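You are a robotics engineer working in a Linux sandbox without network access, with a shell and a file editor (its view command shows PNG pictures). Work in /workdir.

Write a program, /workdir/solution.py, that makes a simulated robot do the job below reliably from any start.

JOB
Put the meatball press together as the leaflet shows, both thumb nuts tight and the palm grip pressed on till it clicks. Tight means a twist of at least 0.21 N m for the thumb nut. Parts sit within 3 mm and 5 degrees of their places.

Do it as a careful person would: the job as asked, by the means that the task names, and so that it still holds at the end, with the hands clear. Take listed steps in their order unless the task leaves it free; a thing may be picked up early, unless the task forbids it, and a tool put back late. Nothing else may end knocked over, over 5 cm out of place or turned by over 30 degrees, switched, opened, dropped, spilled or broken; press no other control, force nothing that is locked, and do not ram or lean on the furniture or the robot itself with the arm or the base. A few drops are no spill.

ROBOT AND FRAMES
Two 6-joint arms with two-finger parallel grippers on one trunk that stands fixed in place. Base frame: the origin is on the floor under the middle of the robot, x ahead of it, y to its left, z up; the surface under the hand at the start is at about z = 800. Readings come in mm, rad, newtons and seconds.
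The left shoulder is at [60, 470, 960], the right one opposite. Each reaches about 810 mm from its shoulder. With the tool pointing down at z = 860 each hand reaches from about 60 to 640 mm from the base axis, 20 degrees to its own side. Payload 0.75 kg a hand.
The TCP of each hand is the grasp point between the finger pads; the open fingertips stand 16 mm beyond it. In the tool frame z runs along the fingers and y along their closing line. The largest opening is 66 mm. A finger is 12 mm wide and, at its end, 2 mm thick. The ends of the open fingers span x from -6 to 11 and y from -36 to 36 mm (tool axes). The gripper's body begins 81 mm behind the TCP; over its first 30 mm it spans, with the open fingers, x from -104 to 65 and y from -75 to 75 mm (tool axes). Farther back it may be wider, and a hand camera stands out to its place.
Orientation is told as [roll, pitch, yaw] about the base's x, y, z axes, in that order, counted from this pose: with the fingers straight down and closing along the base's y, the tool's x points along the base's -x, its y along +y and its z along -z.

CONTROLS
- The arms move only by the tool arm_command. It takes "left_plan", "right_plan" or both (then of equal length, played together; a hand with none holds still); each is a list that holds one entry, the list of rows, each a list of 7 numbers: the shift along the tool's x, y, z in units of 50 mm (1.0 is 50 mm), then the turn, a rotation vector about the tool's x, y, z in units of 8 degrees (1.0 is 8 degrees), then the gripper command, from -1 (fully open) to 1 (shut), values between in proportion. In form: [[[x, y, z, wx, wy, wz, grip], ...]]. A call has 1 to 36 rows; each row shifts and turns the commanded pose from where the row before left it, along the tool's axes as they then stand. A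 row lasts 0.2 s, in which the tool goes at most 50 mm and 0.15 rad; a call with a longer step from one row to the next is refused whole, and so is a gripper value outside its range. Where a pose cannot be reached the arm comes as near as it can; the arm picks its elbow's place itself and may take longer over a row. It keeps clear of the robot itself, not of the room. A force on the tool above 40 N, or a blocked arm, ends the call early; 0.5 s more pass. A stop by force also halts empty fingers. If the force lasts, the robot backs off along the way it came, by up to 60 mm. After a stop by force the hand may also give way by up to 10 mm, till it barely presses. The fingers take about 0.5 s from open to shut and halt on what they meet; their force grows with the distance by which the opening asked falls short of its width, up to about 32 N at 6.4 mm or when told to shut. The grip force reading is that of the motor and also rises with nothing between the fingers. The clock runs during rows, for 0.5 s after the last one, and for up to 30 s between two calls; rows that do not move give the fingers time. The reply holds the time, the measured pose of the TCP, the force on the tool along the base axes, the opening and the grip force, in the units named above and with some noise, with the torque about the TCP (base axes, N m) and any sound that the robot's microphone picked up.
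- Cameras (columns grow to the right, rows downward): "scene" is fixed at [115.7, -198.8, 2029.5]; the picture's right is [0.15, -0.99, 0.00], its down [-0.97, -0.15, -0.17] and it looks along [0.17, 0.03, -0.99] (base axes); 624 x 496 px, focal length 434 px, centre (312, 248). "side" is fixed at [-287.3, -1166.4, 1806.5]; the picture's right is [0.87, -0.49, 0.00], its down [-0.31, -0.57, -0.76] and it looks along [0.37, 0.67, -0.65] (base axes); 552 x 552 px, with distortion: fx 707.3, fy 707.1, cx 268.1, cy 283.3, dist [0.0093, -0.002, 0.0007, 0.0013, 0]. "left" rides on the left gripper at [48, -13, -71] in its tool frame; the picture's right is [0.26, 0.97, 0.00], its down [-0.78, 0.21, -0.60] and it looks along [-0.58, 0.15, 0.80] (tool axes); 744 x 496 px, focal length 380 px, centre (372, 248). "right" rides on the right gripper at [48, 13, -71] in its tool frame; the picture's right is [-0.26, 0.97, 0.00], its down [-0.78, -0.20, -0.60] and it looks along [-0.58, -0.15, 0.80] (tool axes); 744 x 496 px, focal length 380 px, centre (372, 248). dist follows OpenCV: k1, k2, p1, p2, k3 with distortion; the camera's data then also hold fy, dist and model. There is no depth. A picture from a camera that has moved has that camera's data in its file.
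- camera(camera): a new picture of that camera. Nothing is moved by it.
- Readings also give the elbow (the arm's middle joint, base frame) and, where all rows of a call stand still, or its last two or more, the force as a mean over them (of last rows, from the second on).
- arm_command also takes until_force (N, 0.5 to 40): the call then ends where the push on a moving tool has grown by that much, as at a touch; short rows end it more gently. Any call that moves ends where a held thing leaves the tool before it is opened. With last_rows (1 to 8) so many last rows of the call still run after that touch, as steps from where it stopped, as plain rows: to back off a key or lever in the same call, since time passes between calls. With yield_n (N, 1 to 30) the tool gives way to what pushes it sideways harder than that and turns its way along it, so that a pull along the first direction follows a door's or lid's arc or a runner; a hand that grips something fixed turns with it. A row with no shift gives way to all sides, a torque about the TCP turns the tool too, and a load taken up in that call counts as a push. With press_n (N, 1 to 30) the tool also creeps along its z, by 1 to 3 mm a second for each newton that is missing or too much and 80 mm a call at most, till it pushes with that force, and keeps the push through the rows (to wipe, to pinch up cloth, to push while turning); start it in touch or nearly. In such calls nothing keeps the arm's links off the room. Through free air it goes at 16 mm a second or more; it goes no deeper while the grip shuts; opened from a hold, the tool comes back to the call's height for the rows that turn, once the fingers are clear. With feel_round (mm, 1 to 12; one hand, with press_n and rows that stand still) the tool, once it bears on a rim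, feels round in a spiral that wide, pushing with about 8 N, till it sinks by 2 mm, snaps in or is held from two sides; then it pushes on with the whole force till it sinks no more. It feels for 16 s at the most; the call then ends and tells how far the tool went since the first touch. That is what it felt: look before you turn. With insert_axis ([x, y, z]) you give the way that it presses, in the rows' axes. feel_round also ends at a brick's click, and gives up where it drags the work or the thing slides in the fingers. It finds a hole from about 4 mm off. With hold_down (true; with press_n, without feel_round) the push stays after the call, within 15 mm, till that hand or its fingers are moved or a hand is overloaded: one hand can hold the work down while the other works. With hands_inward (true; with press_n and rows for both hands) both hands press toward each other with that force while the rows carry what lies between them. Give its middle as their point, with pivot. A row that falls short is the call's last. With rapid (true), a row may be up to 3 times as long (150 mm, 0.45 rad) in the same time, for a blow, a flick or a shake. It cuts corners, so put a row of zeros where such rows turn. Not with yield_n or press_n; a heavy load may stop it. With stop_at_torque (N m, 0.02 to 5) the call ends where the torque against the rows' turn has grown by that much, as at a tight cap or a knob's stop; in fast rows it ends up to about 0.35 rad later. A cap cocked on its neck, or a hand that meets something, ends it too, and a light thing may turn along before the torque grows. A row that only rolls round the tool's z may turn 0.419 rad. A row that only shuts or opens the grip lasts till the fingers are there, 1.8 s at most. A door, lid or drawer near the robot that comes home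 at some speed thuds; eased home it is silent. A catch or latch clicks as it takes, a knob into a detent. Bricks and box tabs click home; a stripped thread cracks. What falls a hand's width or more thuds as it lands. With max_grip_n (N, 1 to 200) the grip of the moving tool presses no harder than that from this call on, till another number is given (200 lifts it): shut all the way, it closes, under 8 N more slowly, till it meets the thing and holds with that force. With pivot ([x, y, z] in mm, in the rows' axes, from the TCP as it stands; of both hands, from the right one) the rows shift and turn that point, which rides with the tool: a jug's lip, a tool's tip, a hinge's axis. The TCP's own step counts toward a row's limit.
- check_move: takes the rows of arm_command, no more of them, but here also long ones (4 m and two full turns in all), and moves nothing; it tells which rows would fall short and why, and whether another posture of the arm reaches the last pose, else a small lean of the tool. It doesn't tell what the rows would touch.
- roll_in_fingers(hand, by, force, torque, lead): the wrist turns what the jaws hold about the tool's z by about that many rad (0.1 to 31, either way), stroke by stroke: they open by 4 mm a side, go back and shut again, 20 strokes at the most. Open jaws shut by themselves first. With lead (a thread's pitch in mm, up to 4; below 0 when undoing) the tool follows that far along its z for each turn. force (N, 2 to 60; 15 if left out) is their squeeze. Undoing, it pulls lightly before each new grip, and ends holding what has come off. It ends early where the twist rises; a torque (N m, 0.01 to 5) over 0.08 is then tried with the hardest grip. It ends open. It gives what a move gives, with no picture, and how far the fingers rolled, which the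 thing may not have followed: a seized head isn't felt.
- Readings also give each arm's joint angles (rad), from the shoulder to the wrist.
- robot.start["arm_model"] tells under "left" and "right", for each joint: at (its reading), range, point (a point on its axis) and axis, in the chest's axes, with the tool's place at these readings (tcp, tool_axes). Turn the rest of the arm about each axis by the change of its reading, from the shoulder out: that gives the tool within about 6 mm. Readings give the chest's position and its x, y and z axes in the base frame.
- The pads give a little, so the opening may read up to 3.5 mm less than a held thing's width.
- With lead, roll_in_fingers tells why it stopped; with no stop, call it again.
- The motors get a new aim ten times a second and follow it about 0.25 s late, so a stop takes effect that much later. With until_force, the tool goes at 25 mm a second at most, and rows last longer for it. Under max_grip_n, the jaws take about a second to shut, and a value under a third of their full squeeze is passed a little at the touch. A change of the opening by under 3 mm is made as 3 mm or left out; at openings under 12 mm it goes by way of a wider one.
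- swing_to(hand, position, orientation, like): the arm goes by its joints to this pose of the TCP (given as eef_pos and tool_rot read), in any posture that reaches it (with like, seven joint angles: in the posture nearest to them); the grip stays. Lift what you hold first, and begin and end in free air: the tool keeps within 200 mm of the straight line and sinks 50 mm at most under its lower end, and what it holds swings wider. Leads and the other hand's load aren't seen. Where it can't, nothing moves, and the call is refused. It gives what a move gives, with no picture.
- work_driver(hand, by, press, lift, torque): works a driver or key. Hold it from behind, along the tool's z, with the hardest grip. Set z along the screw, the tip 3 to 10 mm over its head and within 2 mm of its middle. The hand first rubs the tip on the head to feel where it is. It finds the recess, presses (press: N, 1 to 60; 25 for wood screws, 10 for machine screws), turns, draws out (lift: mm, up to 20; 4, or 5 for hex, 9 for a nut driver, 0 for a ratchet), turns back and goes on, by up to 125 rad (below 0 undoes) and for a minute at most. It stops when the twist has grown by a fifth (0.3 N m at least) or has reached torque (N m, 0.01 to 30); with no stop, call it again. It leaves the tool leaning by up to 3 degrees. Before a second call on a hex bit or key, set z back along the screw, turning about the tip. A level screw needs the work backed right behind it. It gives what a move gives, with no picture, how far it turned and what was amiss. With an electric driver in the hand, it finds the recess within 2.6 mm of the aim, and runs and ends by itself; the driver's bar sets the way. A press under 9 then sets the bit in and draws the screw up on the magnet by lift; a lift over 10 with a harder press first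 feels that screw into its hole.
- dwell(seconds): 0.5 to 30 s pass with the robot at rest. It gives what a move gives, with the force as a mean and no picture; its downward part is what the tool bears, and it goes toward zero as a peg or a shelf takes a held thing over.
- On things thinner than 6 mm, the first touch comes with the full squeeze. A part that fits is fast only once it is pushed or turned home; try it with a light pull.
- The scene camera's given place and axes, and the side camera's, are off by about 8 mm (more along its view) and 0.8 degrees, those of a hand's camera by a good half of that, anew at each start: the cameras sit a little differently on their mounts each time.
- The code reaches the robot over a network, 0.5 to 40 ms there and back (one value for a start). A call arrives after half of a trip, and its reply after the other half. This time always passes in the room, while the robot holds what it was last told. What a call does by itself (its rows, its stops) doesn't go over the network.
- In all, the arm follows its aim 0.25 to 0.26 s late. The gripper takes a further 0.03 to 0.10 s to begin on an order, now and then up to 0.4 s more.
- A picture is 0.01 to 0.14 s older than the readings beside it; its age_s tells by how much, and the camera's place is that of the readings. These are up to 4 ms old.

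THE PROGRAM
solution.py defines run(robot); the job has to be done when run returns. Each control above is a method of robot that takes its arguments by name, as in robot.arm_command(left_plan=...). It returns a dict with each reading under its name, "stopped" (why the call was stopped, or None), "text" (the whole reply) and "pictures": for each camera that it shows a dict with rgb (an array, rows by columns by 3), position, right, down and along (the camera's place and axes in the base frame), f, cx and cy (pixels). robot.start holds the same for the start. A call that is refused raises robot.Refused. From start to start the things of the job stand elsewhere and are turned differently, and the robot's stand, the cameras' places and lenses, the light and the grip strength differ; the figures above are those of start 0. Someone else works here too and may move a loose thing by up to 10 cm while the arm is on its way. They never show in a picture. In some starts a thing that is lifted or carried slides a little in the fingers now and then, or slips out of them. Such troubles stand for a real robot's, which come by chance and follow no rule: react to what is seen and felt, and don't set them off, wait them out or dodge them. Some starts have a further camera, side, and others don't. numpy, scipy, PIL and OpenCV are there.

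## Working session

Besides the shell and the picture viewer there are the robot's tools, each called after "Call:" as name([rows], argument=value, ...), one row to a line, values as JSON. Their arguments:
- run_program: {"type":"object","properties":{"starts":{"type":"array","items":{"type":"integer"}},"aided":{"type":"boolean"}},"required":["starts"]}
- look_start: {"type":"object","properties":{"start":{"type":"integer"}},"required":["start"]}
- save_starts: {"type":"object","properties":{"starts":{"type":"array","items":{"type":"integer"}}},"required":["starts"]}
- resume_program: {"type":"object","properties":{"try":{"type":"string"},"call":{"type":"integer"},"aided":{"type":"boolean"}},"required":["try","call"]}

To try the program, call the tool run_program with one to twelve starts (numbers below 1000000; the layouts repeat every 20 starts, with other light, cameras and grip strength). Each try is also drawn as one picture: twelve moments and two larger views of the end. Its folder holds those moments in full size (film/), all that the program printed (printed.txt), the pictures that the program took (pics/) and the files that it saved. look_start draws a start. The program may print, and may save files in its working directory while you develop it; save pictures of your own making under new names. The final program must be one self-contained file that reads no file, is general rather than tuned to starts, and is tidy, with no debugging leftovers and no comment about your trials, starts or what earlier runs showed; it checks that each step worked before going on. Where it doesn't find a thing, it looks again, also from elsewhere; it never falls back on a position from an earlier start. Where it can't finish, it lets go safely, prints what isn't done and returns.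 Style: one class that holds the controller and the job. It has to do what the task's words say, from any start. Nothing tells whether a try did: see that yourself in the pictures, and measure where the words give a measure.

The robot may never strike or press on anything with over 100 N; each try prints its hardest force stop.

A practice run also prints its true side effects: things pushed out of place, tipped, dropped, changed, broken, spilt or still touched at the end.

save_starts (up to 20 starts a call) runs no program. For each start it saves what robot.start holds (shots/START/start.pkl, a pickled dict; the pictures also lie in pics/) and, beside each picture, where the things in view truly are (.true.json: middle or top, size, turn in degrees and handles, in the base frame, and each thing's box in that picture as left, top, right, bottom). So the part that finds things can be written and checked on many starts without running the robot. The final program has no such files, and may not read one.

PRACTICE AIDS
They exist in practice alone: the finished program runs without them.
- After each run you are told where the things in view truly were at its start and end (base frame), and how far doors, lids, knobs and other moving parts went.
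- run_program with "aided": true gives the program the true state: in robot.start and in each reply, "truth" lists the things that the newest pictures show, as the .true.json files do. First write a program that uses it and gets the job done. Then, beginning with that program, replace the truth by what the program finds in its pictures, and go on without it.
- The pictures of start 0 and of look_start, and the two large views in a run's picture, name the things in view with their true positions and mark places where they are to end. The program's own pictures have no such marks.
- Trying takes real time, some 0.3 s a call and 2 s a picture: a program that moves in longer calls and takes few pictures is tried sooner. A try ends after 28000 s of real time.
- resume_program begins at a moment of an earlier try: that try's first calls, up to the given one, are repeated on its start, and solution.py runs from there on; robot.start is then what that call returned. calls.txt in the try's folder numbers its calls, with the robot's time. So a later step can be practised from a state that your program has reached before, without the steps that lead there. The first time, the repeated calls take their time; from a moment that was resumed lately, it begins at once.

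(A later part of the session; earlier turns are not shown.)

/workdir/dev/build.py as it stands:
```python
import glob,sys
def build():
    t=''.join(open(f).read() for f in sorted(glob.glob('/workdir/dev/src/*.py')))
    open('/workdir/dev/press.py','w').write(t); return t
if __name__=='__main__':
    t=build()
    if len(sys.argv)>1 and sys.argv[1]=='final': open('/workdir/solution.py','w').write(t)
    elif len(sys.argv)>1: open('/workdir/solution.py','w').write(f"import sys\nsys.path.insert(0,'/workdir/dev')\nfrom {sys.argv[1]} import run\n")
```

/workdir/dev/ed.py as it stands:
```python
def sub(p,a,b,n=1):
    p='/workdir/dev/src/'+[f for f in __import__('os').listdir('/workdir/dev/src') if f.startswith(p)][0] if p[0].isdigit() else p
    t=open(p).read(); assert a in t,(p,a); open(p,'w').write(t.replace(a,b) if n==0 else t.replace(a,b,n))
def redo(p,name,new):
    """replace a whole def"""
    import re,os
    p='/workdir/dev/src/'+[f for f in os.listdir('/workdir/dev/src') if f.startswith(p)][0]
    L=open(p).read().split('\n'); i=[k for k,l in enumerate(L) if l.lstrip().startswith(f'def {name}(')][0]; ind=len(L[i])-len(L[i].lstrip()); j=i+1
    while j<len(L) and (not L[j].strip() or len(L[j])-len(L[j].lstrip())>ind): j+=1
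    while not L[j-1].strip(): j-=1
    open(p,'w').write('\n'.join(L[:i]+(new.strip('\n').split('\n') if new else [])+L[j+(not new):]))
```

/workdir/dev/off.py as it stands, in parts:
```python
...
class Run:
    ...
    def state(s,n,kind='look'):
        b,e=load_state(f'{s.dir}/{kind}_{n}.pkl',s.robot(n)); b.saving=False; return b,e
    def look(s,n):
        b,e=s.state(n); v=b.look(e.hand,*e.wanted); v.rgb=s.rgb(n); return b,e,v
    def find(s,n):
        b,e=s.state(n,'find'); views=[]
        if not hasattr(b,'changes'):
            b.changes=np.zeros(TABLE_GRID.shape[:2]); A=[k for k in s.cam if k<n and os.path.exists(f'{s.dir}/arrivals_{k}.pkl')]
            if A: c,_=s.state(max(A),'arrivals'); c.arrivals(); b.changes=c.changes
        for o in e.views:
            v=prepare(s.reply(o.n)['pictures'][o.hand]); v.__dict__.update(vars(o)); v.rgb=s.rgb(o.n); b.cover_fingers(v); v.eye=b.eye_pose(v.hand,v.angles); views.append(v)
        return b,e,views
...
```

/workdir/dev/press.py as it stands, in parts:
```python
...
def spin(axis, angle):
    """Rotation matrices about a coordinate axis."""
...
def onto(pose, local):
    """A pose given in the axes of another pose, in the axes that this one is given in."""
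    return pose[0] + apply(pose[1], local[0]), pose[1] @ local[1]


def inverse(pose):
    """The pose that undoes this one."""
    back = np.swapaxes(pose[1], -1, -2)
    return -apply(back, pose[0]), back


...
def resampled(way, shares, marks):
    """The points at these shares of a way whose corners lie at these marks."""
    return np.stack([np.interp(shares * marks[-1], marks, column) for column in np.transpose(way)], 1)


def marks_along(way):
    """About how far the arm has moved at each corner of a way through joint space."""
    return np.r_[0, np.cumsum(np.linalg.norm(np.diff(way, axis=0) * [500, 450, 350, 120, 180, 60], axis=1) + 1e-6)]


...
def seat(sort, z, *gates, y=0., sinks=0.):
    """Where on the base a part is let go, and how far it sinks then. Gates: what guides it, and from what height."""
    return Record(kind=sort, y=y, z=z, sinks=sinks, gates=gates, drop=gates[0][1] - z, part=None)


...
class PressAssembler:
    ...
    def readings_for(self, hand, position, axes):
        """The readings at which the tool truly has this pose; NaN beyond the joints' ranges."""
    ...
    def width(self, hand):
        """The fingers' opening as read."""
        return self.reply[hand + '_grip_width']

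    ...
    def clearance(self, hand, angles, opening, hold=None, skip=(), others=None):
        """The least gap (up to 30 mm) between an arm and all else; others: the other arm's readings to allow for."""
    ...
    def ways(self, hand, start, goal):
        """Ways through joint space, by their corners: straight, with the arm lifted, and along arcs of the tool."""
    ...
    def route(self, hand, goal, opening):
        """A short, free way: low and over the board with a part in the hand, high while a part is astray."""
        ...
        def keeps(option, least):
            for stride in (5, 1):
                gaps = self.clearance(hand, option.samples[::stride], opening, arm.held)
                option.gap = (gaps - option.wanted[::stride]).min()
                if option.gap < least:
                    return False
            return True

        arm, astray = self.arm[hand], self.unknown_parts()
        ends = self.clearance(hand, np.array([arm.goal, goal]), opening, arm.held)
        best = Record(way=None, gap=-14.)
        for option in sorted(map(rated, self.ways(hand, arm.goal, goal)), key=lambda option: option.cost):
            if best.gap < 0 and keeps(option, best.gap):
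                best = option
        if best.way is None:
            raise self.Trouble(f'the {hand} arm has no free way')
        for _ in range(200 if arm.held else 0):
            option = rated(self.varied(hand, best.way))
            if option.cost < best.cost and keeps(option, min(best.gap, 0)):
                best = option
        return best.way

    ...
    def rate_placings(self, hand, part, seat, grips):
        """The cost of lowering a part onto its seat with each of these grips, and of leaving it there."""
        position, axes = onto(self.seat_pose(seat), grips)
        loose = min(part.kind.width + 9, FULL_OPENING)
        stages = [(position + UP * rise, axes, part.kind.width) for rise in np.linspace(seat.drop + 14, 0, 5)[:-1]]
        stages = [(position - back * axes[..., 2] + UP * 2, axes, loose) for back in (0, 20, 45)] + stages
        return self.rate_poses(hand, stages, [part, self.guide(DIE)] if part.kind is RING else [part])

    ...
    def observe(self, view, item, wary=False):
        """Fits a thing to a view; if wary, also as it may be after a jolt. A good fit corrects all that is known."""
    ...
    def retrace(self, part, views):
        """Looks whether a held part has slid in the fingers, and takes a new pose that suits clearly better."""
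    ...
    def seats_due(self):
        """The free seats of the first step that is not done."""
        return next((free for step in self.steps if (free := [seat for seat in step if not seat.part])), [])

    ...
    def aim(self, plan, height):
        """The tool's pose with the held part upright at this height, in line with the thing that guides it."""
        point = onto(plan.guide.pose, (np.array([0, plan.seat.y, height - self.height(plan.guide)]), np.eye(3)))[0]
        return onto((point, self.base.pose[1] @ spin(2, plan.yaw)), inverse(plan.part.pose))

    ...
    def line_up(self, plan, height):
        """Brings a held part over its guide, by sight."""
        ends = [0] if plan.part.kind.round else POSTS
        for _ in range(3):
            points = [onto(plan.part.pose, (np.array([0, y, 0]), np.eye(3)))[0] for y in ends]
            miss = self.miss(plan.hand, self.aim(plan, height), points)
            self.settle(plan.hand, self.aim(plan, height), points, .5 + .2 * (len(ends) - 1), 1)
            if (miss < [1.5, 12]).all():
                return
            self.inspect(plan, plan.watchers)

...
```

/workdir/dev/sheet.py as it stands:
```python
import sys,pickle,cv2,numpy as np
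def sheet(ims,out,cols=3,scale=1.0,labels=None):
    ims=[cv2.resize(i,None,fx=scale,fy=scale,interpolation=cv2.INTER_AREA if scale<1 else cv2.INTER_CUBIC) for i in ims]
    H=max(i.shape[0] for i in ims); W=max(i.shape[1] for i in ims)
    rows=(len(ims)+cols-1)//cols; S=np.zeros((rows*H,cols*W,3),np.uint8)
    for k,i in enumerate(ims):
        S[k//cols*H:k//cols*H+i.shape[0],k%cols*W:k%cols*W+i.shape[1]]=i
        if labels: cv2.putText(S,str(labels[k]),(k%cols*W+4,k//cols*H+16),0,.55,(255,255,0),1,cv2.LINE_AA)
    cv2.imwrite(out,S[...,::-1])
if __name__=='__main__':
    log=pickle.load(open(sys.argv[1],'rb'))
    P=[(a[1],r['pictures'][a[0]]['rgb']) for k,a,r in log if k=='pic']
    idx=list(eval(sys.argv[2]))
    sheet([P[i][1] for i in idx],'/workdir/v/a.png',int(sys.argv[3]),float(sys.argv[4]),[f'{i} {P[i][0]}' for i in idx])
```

```bash
cd /workdir/dev; export OPENBLAS_NUM_THREADS=1; python3 -c "
from ed import *
sub('30','product((20, 30, 45), spin','product((20, 40), spin')"; python3 build.py; python3 - <<'EOF'
from off import *
R=Run('036_start104')
b,e=R.state(60); v=b.look(e.hand); b.saving=False
part=b.arm['left'].held; seat=b.seats_due()[0]; hand='left'
b.retrace(part,[v]); b.observe(v,part)
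plan=b.tried[-1]; plan.guide=b.base
yaws = np.radians(np.arange(0, 360, 5))
costs = b.rate_placings(hand, part, seat, onto((np.zeros(3), spin(2, yaws)), inverse(part.pose))); o=np.argsort(costs)[:6]; print(np.degrees(yaws[o]),costs[o])
np.set_printoptions(precision=2)
for i in o[:2]:
    plan.yaw=yaws[i]; entry = seat.z + seat.drop
    above = np.array([b.readings_for(hand, *b.aim(plan, entry + rise)) for rise in (26, 20, 14)]); g=b.clearance(hand, above, b.width(hand), part); print(np.degrees(plan.yaw),g); goal=above[np.argmax(np.minimum(g,8))]
    print(b.arm[hand].goal,goal,b.clearance(hand,np.array([b.arm[hand].goal,goal]),b.width(hand),part))
    for k in range(4):
        try: w=b.route(hand,goal,b.width(hand)); S=resampled(w,np.linspace(0,1,40),marks_along(w)); print(k,marks_along(w)[-1].round(),b.clearance(hand,S,b.width(hand),part)[::3].round())
        except b.Trouble as t: print(k,t)
print([(e[0],e[1],round(e[3].get('time',0),1)) for e in R.log if 57<e[0]<68])
EOF
```

```text
  #60 l B42/88/s6
[ 90.  95.  85. 100.  80. 105.] [ 2.   2.8  2.9  5.7  6.1 38.4]
90.0 [12.46 12.46 10.36]
[ 0.18  0.29  1.99 -0.79  1.16  2.14] [-1.19  0.44  1.69  0.84  0.91 -1.75] [30.   12.46]
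0 the left arm has no free way
1 946.0 [30. 30. 30. 30. 29. 30. 30. 30. 30. 30. 30. 30. 27. 12.]
2 1117.0 [30. 30. 30. 30. 30. 30. 30. 30. 24. 30. 30. 26. 20. 12.]
3 946.0 [30. 30. 27. 30. 27. 30. 30. 30. 29. 27. 30. 30. 29. 12.]
95.0 [9.73 9.73 9.73]
[ 0.18  0.29  1.99 -0.79  1.16  2.14] [-1.2   0.47  1.64  0.82  0.99 -1.79] [30.    9.73]
0 977.0 [30. 30. 30. 30. 30. 30. 30. 30. 30. 30. 30. 30. 24. 10.]
1 943.0 [30. 30. 30. 30. 30. 30. 30. 30. 27. 30. 30. 30. 30. 10.]
2 883.0 [30. 30. 29. 30. 30. 30. 30. 30. 30. 30. 27. 30. 26. 10.]
3 1366.0 [30. 30. 30. 30. 30. 30. 30. 30. 30. 30. 30. 30. 30. 10.]
[(58, 'arm_command', 115.8), (59, 'dwell', 116.8), (60, 'camera', 0), (61, 'arm_command', 128.1), (62, 'dwell', 129.1), (63, 'camera', 0), (64, 'arm_command', 133.6), (65, 'dwell', 134.6), (66, 'arm_command', 135.5), (67, 'arm_command', 136.9)]
```

```bash
cd /workdir/dev; export OPENBLAS_NUM_THREADS=1; python3 - <<'EOF'
from ed import *
sub('30','''        for option in sorted(map(rated, self.ways(hand, arm.goal, goal)), key=lambda option: option.cost):
            if best.gap < 0 and keeps(option, best.gap):
                best = option
''','''        for _ in range(3):
            for option in sorted(map(rated, self.ways(hand, arm.goal, goal)), key=lambda option: option.cost):
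                if best.gap < 0 and keeps(option, best.gap):
                    best = option
            if best.gap > -8:
                break
''')
EOF
python3 build.py dev; awk 'length>120 {print FILENAME": "FNR": "length}' src/*.py; python3 - <<'EOF'
from off import *
import io,contextlib
R=Run('036_start104')
b,e,views=R.find(47); b.find(views,*e.a)
EOF
```

```text
  found short spacer 0.74 at(-10.6,349.1,25.6) e(0.4,1.1,-0.4) t0/0
  found plunger 0.69 at(-46.1,-122.5,53.8) e(0.9,-0.5,-0.2) t1/0
  found cradle plate 0.65 at(63,205.4,15.3) e(1,0.4,0.3) t0/0
  found bridge bar 0.62 at(-13.2,205,12.4) e(0.8,0,-0.6) t0/0
  found palm grip 0.61 at(-89.1,-335.1,16.5) e(-0.1,-1.1,0.5) t1/0
  found seal ring 0.58 at(50.6,-235.5,10.4) e(0.6,-0.5,0.4) t2/0
  found long spacer 0.57 at(-58.7,264.7,39.4) e(0.3,0.7,0.4) t0/0
  found long spacer 0.56 at(-67,344.2,39.5) e(0,1.2,0.5) t0/0
  found catch cup 0.53 at(74.8,345.4,17.9) e(0.8,1.4,-0.1) t0/0
  found brass die 0.51 at(51.3,-150.6,13.9) e(1.3,-0.6,0.9) t1/0
  found barrel 0.50 at(-13.1,-332.4,28.8) e(-0.1,-0.4,-0.2) t1/0
  found thumb nut 0.44 at(-81.7,-265.7,7.2) e(0.3,-0.7,0.2) t0/0
  found thumb nut 0.43 at(-49.4,-220.6,7.1) e(0.6,-0.6,0.1) t1/0
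  found short spacer 0.29 at(120.4,41.4,17.1) e(1.4,0.4,0.1) t1/0
  missing [] real 97
```

Call:
run_program(starts=[111,131,151,171,116,119], aided=true)

```text
start 111: the program ran to its end; ended at 2460 s after 1432 calls; force stops 0; side effects: none; picture: runs/037_start111/film.png
truly, at the start (base frame, mm): catch cup middle [448.0, 358.0, 827.0], turned -90.0 degrees; cradle plate middle [460.0, 217.0, 824.0], turned -90.0 degrees; brass die middle [375.0, -220.0, 822.0], turned 56.0 degrees; seal ring middle [448.0, -223.0, 819.0], turned -90.0 degrees; press barrel middle [450.0, -349.0, 838.0], turned -150.0 degrees; press plunger middle [390.0, -153.0, 863.0], turned 0.0 degrees; bridge bar middle [384.0, 217.0, 822.0], turned -90.0 degrees; short spacer middle [280.0, 140.0, 826.0], turned -97.0 degrees; long spacer middle [374.0, 330.0, 848.0], turned -23.0 degrees; short spacer middle [315.0, 193.0, 835.0], turned -176.0 degrees; long spacer middle [309.0, 331.0, 848.0], turned -113.0 degrees; thumb nut middle [518.0, -40.0, 807.0], turned -153.0 degrees; thumb nut middle [315.0, -267.0, 816.0], turned 3.0 degrees; palm grip middle [348.0, -336.0, 825.0], turned -90.0 degrees; press base middle [398.0, 12.0, 902.0], turned -90.0 degrees; draining board middle [398.0, 12.0, 812.0], turned -90.0 degrees
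truly, at the end (base frame, mm): catch cup middle [398.0, 13.0, 847.0], turned 51.0 degrees; cradle plate middle [398.0, 12.0, 888.0], turned -90.0 degrees; brass die middle [399.0, 13.0, 902.0], turned -78.0 degrees; seal ring middle [399.0, 13.0, 906.0], turned -118.0 degrees; press barrel middle [399.0, 13.0, 938.0], turned -65.0 degrees; press plunger middle [400.0, 12.0, 970.0], turned -73.0 degrees; bridge bar middle [400.0, 12.0, 973.0], turned -90.0 degrees; short spacer middle [400.0, -49.0, 855.0], turned 144.0 degrees; long spacer middle [398.0, 75.0, 928.0], turned -20.0 degrees; short spacer middle [398.0, 75.0, 855.0], turned -159.0 degrees; long spacer middle [399.0, -49.0, 928.0], turned 4.0 degrees; thumb nut middle [399.0, 74.0, 985.0], turned -177.0 degrees; thumb nut middle [399.0, -50.0, 985.0], turned -105.0 degrees; palm grip middle [400.0, 12.0, 1026.0], turned 48.0 degrees; meatball press leaflet middle [387.0, -618.0, 933.0], turned -89.0 degrees
truly, parts that move: light key slides from 0 (shut) to 1 (open) mm: -0 at the start, -0 to -0 on the way, -0 at the end; tare key slides from 0 (shut) to 1 (open) mm: -0 at the start, -0 to -0 on the way, -0 at the end
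Trouble: the catch cup is not where it was
ARRIVED #52 (0,348,20) true
FOUND catch cup 0.59 at(21.9,335.6,18.2) e(-0.1,-0.4,0.2) t0/0
Trouble: the left arm was stopped: stopped in row 6 (left hand): the held thing left the tool; the commanded pose is now
ARRIVED #257 (48,220,20) true
FOUND cradle plate 0.63 at(61.4,206.8,15.4) e(0.4,-0.2,0.4) t0/0
Trouble: the left arm was stopped: stopped in row 6 (left hand): the held thing left the tool; the commanded pose is now
ARRIVED #279 (44,220,20) (56,132,20) true
FOUND cradle plate 0.73 at(58.9,209.2,15.6) e(-0.1,0.2,0.6) t0/0
Trouble: the thumb nut had to be shifted to make room for the fingers
Trouble: the thumb nut is not where it was
ARRIVED #850 (-8,-104,20) (136,-44,20) true
FOUND thumb nut 0.52 at(122.2,-49.9,-2.1) e(0.2,0.1,-0.1) t1/0
Trouble: the thumb nut had to be shifted to make room for the fingers
The press is put together.
end #1432 real 5269

start 131: the program ran to its end; ended at 2683 s after 1523 calls; force stops 0; side effects: none; picture: runs/037_start131/film.png
truly, at the start (base frame, mm): catch cup middle [448.0, 358.0, 827.0], turned -90.0 degrees; cradle plate middle [460.0, 217.0, 824.0], turned -90.0 degrees; brass die middle [375.0, -220.0, 822.0], turned 56.0 degrees; seal ring middle [448.0, -223.0, 819.0], turned -90.0 degrees; press barrel middle [450.0, -349.0, 838.0], turned -150.0 degrees; press plunger middle [390.0, -153.0, 863.0], turned 0.0 degrees; bridge bar middle [384.0, 217.0, 822.0], turned -90.0 degrees; short spacer middle [280.0, 140.0, 826.0], turned -97.0 degrees; long spacer middle [374.0, 330.0, 848.0], turned -23.0 degrees; short spacer middle [315.0, 193.0, 835.0], turned -176.0 degrees; long spacer middle [309.0, 331.0, 848.0], turned -113.0 degrees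; thumb nut middle [518.0, -40.0, 807.0], turned -153.0 degrees; thumb nut middle [315.0, -267.0, 816.0], turned 3.0 degrees; palm grip middle [348.0, -336.0, 825.0], turned -90.0 degrees; press base middle [398.0, 12.0, 902.0], turned -90.0 degrees; draining board middle [398.0, 12.0, 812.0], turned -90.0 degrees
truly, at the end (base frame, mm): catch cup middle [399.0, 12.0, 847.0], turned 20.0 degrees; cradle plate middle [399.0, 11.0, 888.0], turned -91.0 degrees; brass die middle [398.0, 11.0, 902.0], turned -74.0 degrees; seal ring middle [398.0, 12.0, 906.0], turned -111.0 degrees; press barrel middle [397.0, 11.0, 938.0], turned -69.0 degrees; press plunger middle [398.0, 12.0, 970.0], turned -55.0 degrees; bridge bar middle [398.0, 12.0, 973.0], turned 90.0 degrees; short spacer middle [399.0, -50.0, 855.0], turned 146.0 degrees; long spacer middle [399.0, 74.0, 928.0], turned -22.0 degrees; short spacer middle [399.0, 75.0, 855.0], turned -150.0 degrees; long spacer middle [398.0, -50.0, 928.0], turned 9.0 degrees; thumb nut middle [399.0, 74.0, 985.0], turned -151.0 degrees; thumb nut middle [398.0, -50.0, 985.0], turned 171.0 degrees; palm grip middle [398.0, 12.0, 1026.0], turned 44.0 degrees; meatball press leaflet middle [388.0, -618.0, 933.0], turned -89.0 degrees
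truly, parts that move: light key slides from 0 (shut) to 1 (open) mm: -0 at the start, -0 to -0 on the way, -0 at the end; tare key slides from 0 (shut) to 1 (open) mm: -0 at the start, -0 to -0 on the way, -0 at the end
Trouble: the left arm was stopped: stopped in row 3 (left hand): the held thing left the tool; the commanded pose is now
ARRIVED #678 (4,268,20) (4,144,20) true
FOUND bridge bar 0.58 at(-5.5,215.1,12.1) e(0.5,13.1,-0.9) t0/0
Trouble: the left arm cannot reach a place
Trouble: the thumb nut had to be shifted to make room for the fingers
Trouble: the thumb nut is not where it was
ARRIVED #863 (-4,-104,20) (136,-64,20) true
FOUND thumb nut 0.47 at(120.9,-54.5,-1.3) e(0.9,0.5,0.7) t1/0
Trouble: the thumb nut had to be shifted to make room for the fingers
Trouble: the thumb nut is not where it was
ARRIVED #909 (-4,-104,20) (136,-64,20) true
FOUND thumb nut 0.48 at(121.6,-54.8,-1.1) e(0.6,0.2,0.9) t1/0
Trouble: the thumb nut had to be shifted to make room for the fingers
Trouble: the thumb nut had to be shifted to make room for the fingers
The press is put together.
end #1523 real 5631

start 151: the program ran to its end; ended at 2334 s after 1351 calls; force stops 0; side effects: none; picture: runs/037_start151/film.png
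truly, at the start (base frame, mm): catch cup middle [448.0, 358.0, 827.0], turned -90.0 degrees; cradle plate middle [460.0, 217.0, 824.0], turned -90.0 degrees; brass die middle [375.0, -220.0, 822.0], turned 56.0 degrees; seal ring middle [448.0, -223.0, 819.0], turned -90.0 degrees; press barrel middle [450.0, -349.0, 838.0], turned -150.0 degrees; press plunger middle [390.0, -153.0, 863.0], turned 0.0 degrees; bridge bar middle [384.0, 217.0, 822.0], turned -90.0 degrees; short spacer middle [280.0, 140.0, 826.0], turned -97.0 degrees; long spacer middle [374.0, 330.0, 848.0], turned -23.0 degrees; short spacer middle [315.0, 193.0, 835.0], turned -176.0 degrees; long spacer middle [309.0, 331.0, 848.0], turned -113.0 degrees; thumb nut middle [518.0, -40.0, 807.0], turned -153.0 degrees; thumb nut middle [315.0, -267.0, 816.0], turned 3.0 degrees; palm grip middle [348.0, -336.0, 825.0], turned -90.0 degrees; press base middle [398.0, 12.0, 902.0], turned -90.0 degrees; draining board middle [398.0, 12.0, 812.0], turned -90.0 degrees
truly, at the end (base frame, mm): catch cup middle [398.0, 11.0, 847.0], turned 20.0 degrees; cradle plate middle [398.0, 11.0, 888.0], turned -89.0 degrees; brass die middle [398.0, 12.0, 902.0], turned -76.0 degrees; seal ring middle [399.0, 12.0, 906.0], turned -110.0 degrees; press barrel middle [399.0, 13.0, 938.0], turned -65.0 degrees; press plunger middle [399.0, 13.0, 970.0], turned -58.0 degrees; bridge bar middle [398.0, 13.0, 973.0], turned -90.0 degrees; short spacer middle [398.0, -50.0, 855.0], turned 151.0 degrees; long spacer middle [398.0, 74.0, 928.0], turned -22.0 degrees; short spacer middle [399.0, 73.0, 855.0], turned -150.0 degrees; long spacer middle [398.0, -51.0, 928.0], turned -2.0 degrees; thumb nut middle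 [398.0, 74.0, 985.0], turned -168.0 degrees; thumb nut middle [398.0, -50.0, 985.0], turned -133.0 degrees; palm grip middle [399.0, 13.0, 1026.0], turned 40.0 degrees; meatball press leaflet middle [388.0, -618.0, 933.0], turned -89.0 degrees
truly, parts that move: light key slides from 0 (shut) to 1 (open) mm: -0 at the start, -0 to -0 on the way, -0 at the end; tare key slides from 0 (shut) to 1 (open) mm: -0 at the start, -0 to -0 on the way, -0 at the end
Trouble: the right arm was stopped: stopped in row 2 (right hand): the held thing left the tool; the commanded pose is n
Trouble: the thumb nut is not where it was
ARRIVED #777 (0,-108,20) (136,-56,20) true
FOUND thumb nut 0.54 at(123.1,-52.7,-1.4) e(0.1,0.3,0.6) t1/0
Trouble: the thumb nut had to be shifted to make room for the fingers
The press is put together.
end #1351 real 5183

start 171: the program ran to its end; ended at 2236 s after 1373 calls; force stops 0; side effects: none; picture: runs/037_start171/film.png
truly, at the start (base frame, mm): catch cup middle [448.0, 358.0, 827.0], turned -90.0 degrees; cradle plate middle [460.0, 217.0, 824.0], turned -90.0 degrees; brass die middle [375.0, -220.0, 822.0], turned 56.0 degrees; seal ring middle [448.0, -223.0, 819.0], turned -90.0 degrees; press barrel middle [450.0, -349.0, 838.0], turned -150.0 degrees; press plunger middle [390.0, -153.0, 863.0], turned 0.0 degrees; bridge bar middle [384.0, 217.0, 822.0], turned -90.0 degrees; short spacer middle [280.0, 140.0, 826.0], turned -97.0 degrees; long spacer middle [374.0, 330.0, 848.0], turned -23.0 degrees; short spacer middle [315.0, 193.0, 835.0], turned -176.0 degrees; long spacer middle [309.0, 331.0, 848.0], turned -113.0 degrees; thumb nut middle [518.0, -40.0, 807.0], turned -153.0 degrees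; thumb nut middle [315.0, -267.0, 816.0], turned 3.0 degrees; palm grip middle [348.0, -336.0, 825.0], turned -90.0 degrees; press base middle [398.0, 12.0, 902.0], turned -90.0 degrees; draining board middle [398.0, 12.0, 812.0], turned -90.0 degrees
truly, at the end (base frame, mm): catch cup middle [398.0, 11.0, 847.0], turned 20.0 degrees; cradle plate middle [398.0, 11.0, 888.0], turned -90.0 degrees; brass die middle [399.0, 12.0, 902.0], turned -77.0 degrees; seal ring middle [398.0, 12.0, 906.0], turned -115.0 degrees; press barrel middle [399.0, 12.0, 938.0], turned -66.0 degrees; press plunger middle [398.0, 12.0, 970.0], turned -82.0 degrees; bridge bar middle [398.0, 11.0, 973.0], turned -90.0 degrees; short spacer middle [399.0, -50.0, 855.0], turned 150.0 degrees; long spacer middle [398.0, 74.0, 928.0], turned -22.0 degrees; short spacer middle [398.0, 74.0, 855.0], turned -159.0 degrees; long spacer middle [398.0, -50.0, 928.0], turned -3.0 degrees; thumb nut middle [399.0, 74.0, 985.0], turned -153.0 degrees; thumb nut middle [399.0, -50.0, 985.0], turned -85.0 degrees; palm grip middle [398.0, 12.0, 1026.0], turned 44.0 degrees; meatball press leaflet middle [389.0, -617.0, 933.0], turned -90.0 degrees
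truly, parts that move: light key slides from 0 (shut) to 1 (open) mm: -0 at the start, -0 to -0 on the way, -0 at the end
Trouble: the thumb nut is not where it was
ARRIVED #707 (-16,-280,20) (-4,-104,20) true
FOUND thumb nut 0.63 at(-16.9,-285.2,7.4) e(-0.9,-0.2,0.4) t0/0
Trouble: the thumb nut had to be shifted to make room for the fingers
The press is put together.
end #1373 real 5008

start 116: the program ran to its end; ended at 2245 s after 1408 calls; force stops 0; side effects: none; picture: runs/037_start116/film.png
truly, at the start (base frame, mm): catch cup middle [498.0, 408.0, 827.0], turned -90.0 degrees; cradle plate middle [524.0, 258.0, 824.0], turned 100.0 degrees; brass die middle [498.0, -88.0, 822.0], turned -90.0 degrees; seal ring middle [498.0, -173.0, 819.0], turned -90.0 degrees; press barrel middle [498.0, -263.0, 838.0], turned -90.0 degrees; press plunger middle [428.0, -88.0, 863.0], turned -120.0 degrees; bridge bar middle [434.0, 267.0, 822.0], turned -90.0 degrees; short spacer middle [391.0, 316.0, 835.0], turned 157.0 degrees; long spacer middle [330.0, 419.0, 839.0], turned -6.0 degrees; short spacer middle [420.0, 388.0, 835.0], turned -41.0 degrees; long spacer middle [360.0, 236.0, 848.0], turned 117.0 degrees; thumb nut middle [564.0, -120.0, 810.0], turned -41.0 degrees; thumb nut middle [398.0, -221.0, 816.0], turned -90.0 degrees; palm grip middle [416.0, -305.0, 825.0], turned -56.0 degrees; meatball press leaflet middle [474.0, -565.0, 933.0], turned -93.0 degrees; tongs middle [647.0, -626.0, 815.0], turned -88.0 degrees
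truly, at the end (base frame, mm): catch cup middle [447.0, 62.0, 847.0], turned 10.0 degrees; cradle plate middle [448.0, 61.0, 888.0], turned 90.0 degrees; brass die middle [449.0, 62.0, 902.0], turned -174.0 degrees; seal ring middle [449.0, 62.0, 906.0], turned -120.0 degrees; press barrel middle [449.0, 63.0, 938.0], turned 44.0 degrees; press plunger middle [449.0, 62.0, 970.0], turned -160.0 degrees; bridge bar middle [448.0, 61.0, 973.0], turned -89.0 degrees; short spacer middle [448.0, -1.0, 855.0], turned -85.0 degrees; long spacer middle [448.0, 123.0, 928.0], turned 153.0 degrees; short spacer middle [447.0, 124.0, 855.0], turned -46.0 degrees; long spacer middle [449.0, -1.0, 928.0], turned -122.0 degrees; thumb nut middle [448.0, 0.0, 985.0], turned -53.0 degrees; thumb nut middle [448.0, 124.0, 985.0], turned 35.0 degrees; palm grip middle [449.0, 62.0, 1026.0], turned 53.0 degrees; meatball press leaflet middle [474.0, -565.0, 933.0], turned -93.0 degrees
Trouble: the palm grip is not where it was
ARRIVED #1343 (8,-320,20) (108,156,20) true
FOUND palm grip 0.90 at(13.2,-317.9,16.1) e(2.2,1.1,0.1) t0/0
The press is put together.
end #1408 real 4858

start 119: the program ran to its end; ended at 2421 s after 1490 calls; force stops 0; side effects: none; picture: runs/037_start119/film.png
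truly, at the start (base frame, mm): catch cup middle [548.0, 308.0, 827.0], turned -90.0 degrees; cradle plate middle [560.0, 167.0, 824.0], turned -90.0 degrees; brass die middle [506.0, -189.0, 822.0], turned 99.0 degrees; seal ring middle [548.0, -273.0, 819.0], turned -90.0 degrees; press barrel middle [565.0, -337.0, 838.0], turned 0.0 degrees; press plunger middle [448.0, -188.0, 863.0], turned -90.0 degrees; bridge bar middle [484.0, 167.0, 822.0], turned -90.0 degrees; short spacer middle [483.0, 281.0, 835.0], turned -61.0 degrees; long spacer middle [410.0, 49.0, 848.0], turned -67.0 degrees; short spacer middle [428.0, 242.0, 835.0], turned -115.0 degrees; long spacer middle [423.0, 291.0, 848.0], turned -69.0 degrees; thumb nut middle [456.0, -322.0, 816.0], turned 15.0 degrees; thumb nut middle [407.0, -133.0, 816.0], turned -25.0 degrees; palm grip middle [409.0, -398.0, 825.0], turned 52.0 degrees; press base middle [498.0, -38.0, 902.0], turned -90.0 degrees; draining board middle [498.0, -38.0, 812.0], turned -90.0 degrees
truly, at the end (base frame, mm): catch cup middle [498.0, -37.0, 847.0], turned 0.0 degrees; cradle plate middle [498.0, -37.0, 888.0], turned -90.0 degrees; brass die middle [498.0, -37.0, 902.0], turned -5.0 degrees; seal ring middle [499.0, -37.0, 906.0], turned -19.0 degrees; press barrel middle [499.0, -37.0, 938.0], turned 62.0 degrees; press plunger middle [499.0, -37.0, 970.0], turned -13.0 degrees; bridge bar middle [498.0, -38.0, 973.0], turned -90.0 degrees; short spacer middle [498.0, 24.0, 855.0], turned -35.0 degrees; long spacer middle [498.0, -100.0, 928.0], turned -59.0 degrees; short spacer middle [499.0, -100.0, 855.0], turned 171.0 degrees; long spacer middle [498.0, 24.0, 928.0], turned 28.0 degrees; thumb nut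 middle [498.0, -100.0, 985.0], turned 6.0 degrees; thumb nut middle [498.0, 24.0, 985.0], turned -24.0 degrees; palm grip middle [499.0, -37.0, 1026.0], turned -173.0 degrees
The press is put together.
end #1490 real 5456
```

```bash
cp /workdir/dev/final_035.py /workdir/solution.py; cd /workdir/dev; ls; wc -l src/*.py; ls ../runs | tail -12
```

```text
__pycache__
an1.py
an2.py
an3.py
an4.py
ba.py
build.py
cal1.py
cal8.py
calls.py
clumsy.py
dev.py
devbot.py
e36.py
ed.py
exp_a.py
exp_b.py
exp_c.py
exp_cal.py
exp_fric.py
exp_n.py
exp_p.py
exp_q.py
exp_s.py
exp_servo.py
exp_servo2.py
ffit.py
final_035.py
fing.py
fing2.py
fz.py
grip1.py
kfit.py
kfit2.py
kin.py
leaf.py
lib.py
off.py
old
ov.py
pics.py
pr.py
press.py
prof.py
replay.py
room.py
sag.py
shape_fit.py
shapes.py
sheet.py
src
src_029
src_030
src_032
src_034
src_035
t1.out
t1.py
t2.out
t2.py
t_any.py
t_arr.py
t_arr0.py
t_cal.py
t_cov.py
t_cr.py
t_det.py
t_det2.py
t_end.py
t_f.py
t_fa.py
t_fa2.py
t_flip.py
t_hist.py
t_low.py
t_moved.py
t_nut.py
t_plan.py
t_prof.py
t_rect.py
t_shift.py
t_slide.py
t_slips.py
t_stat.py
t_tint.py
tidy1.py
tidy2.py
top.py
tr.py
two.py
vis.py
wrap.py
z.py
    46 src/00_head.py
   133 src/05_geom.py
   258 src/07_shapes.py
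   259 src/08_pictures.py
    23 src/10_class.py
   158 src/20_motion.py
   290 src/30_plan.py
    37 src/35_views.py
   298 src/40_belief.py
   108 src/45_search.py
   263 src/50_handling.py
    81 src/60_nuts.py
    92 src/70_job.py
     5 src/99_tail.py
  2051 total
035_start108
035_start109
035_start110
035_start111
036_start104
036_start111
037_start111
037_start116
037_start119
037_start131
037_start151
037_start171
```

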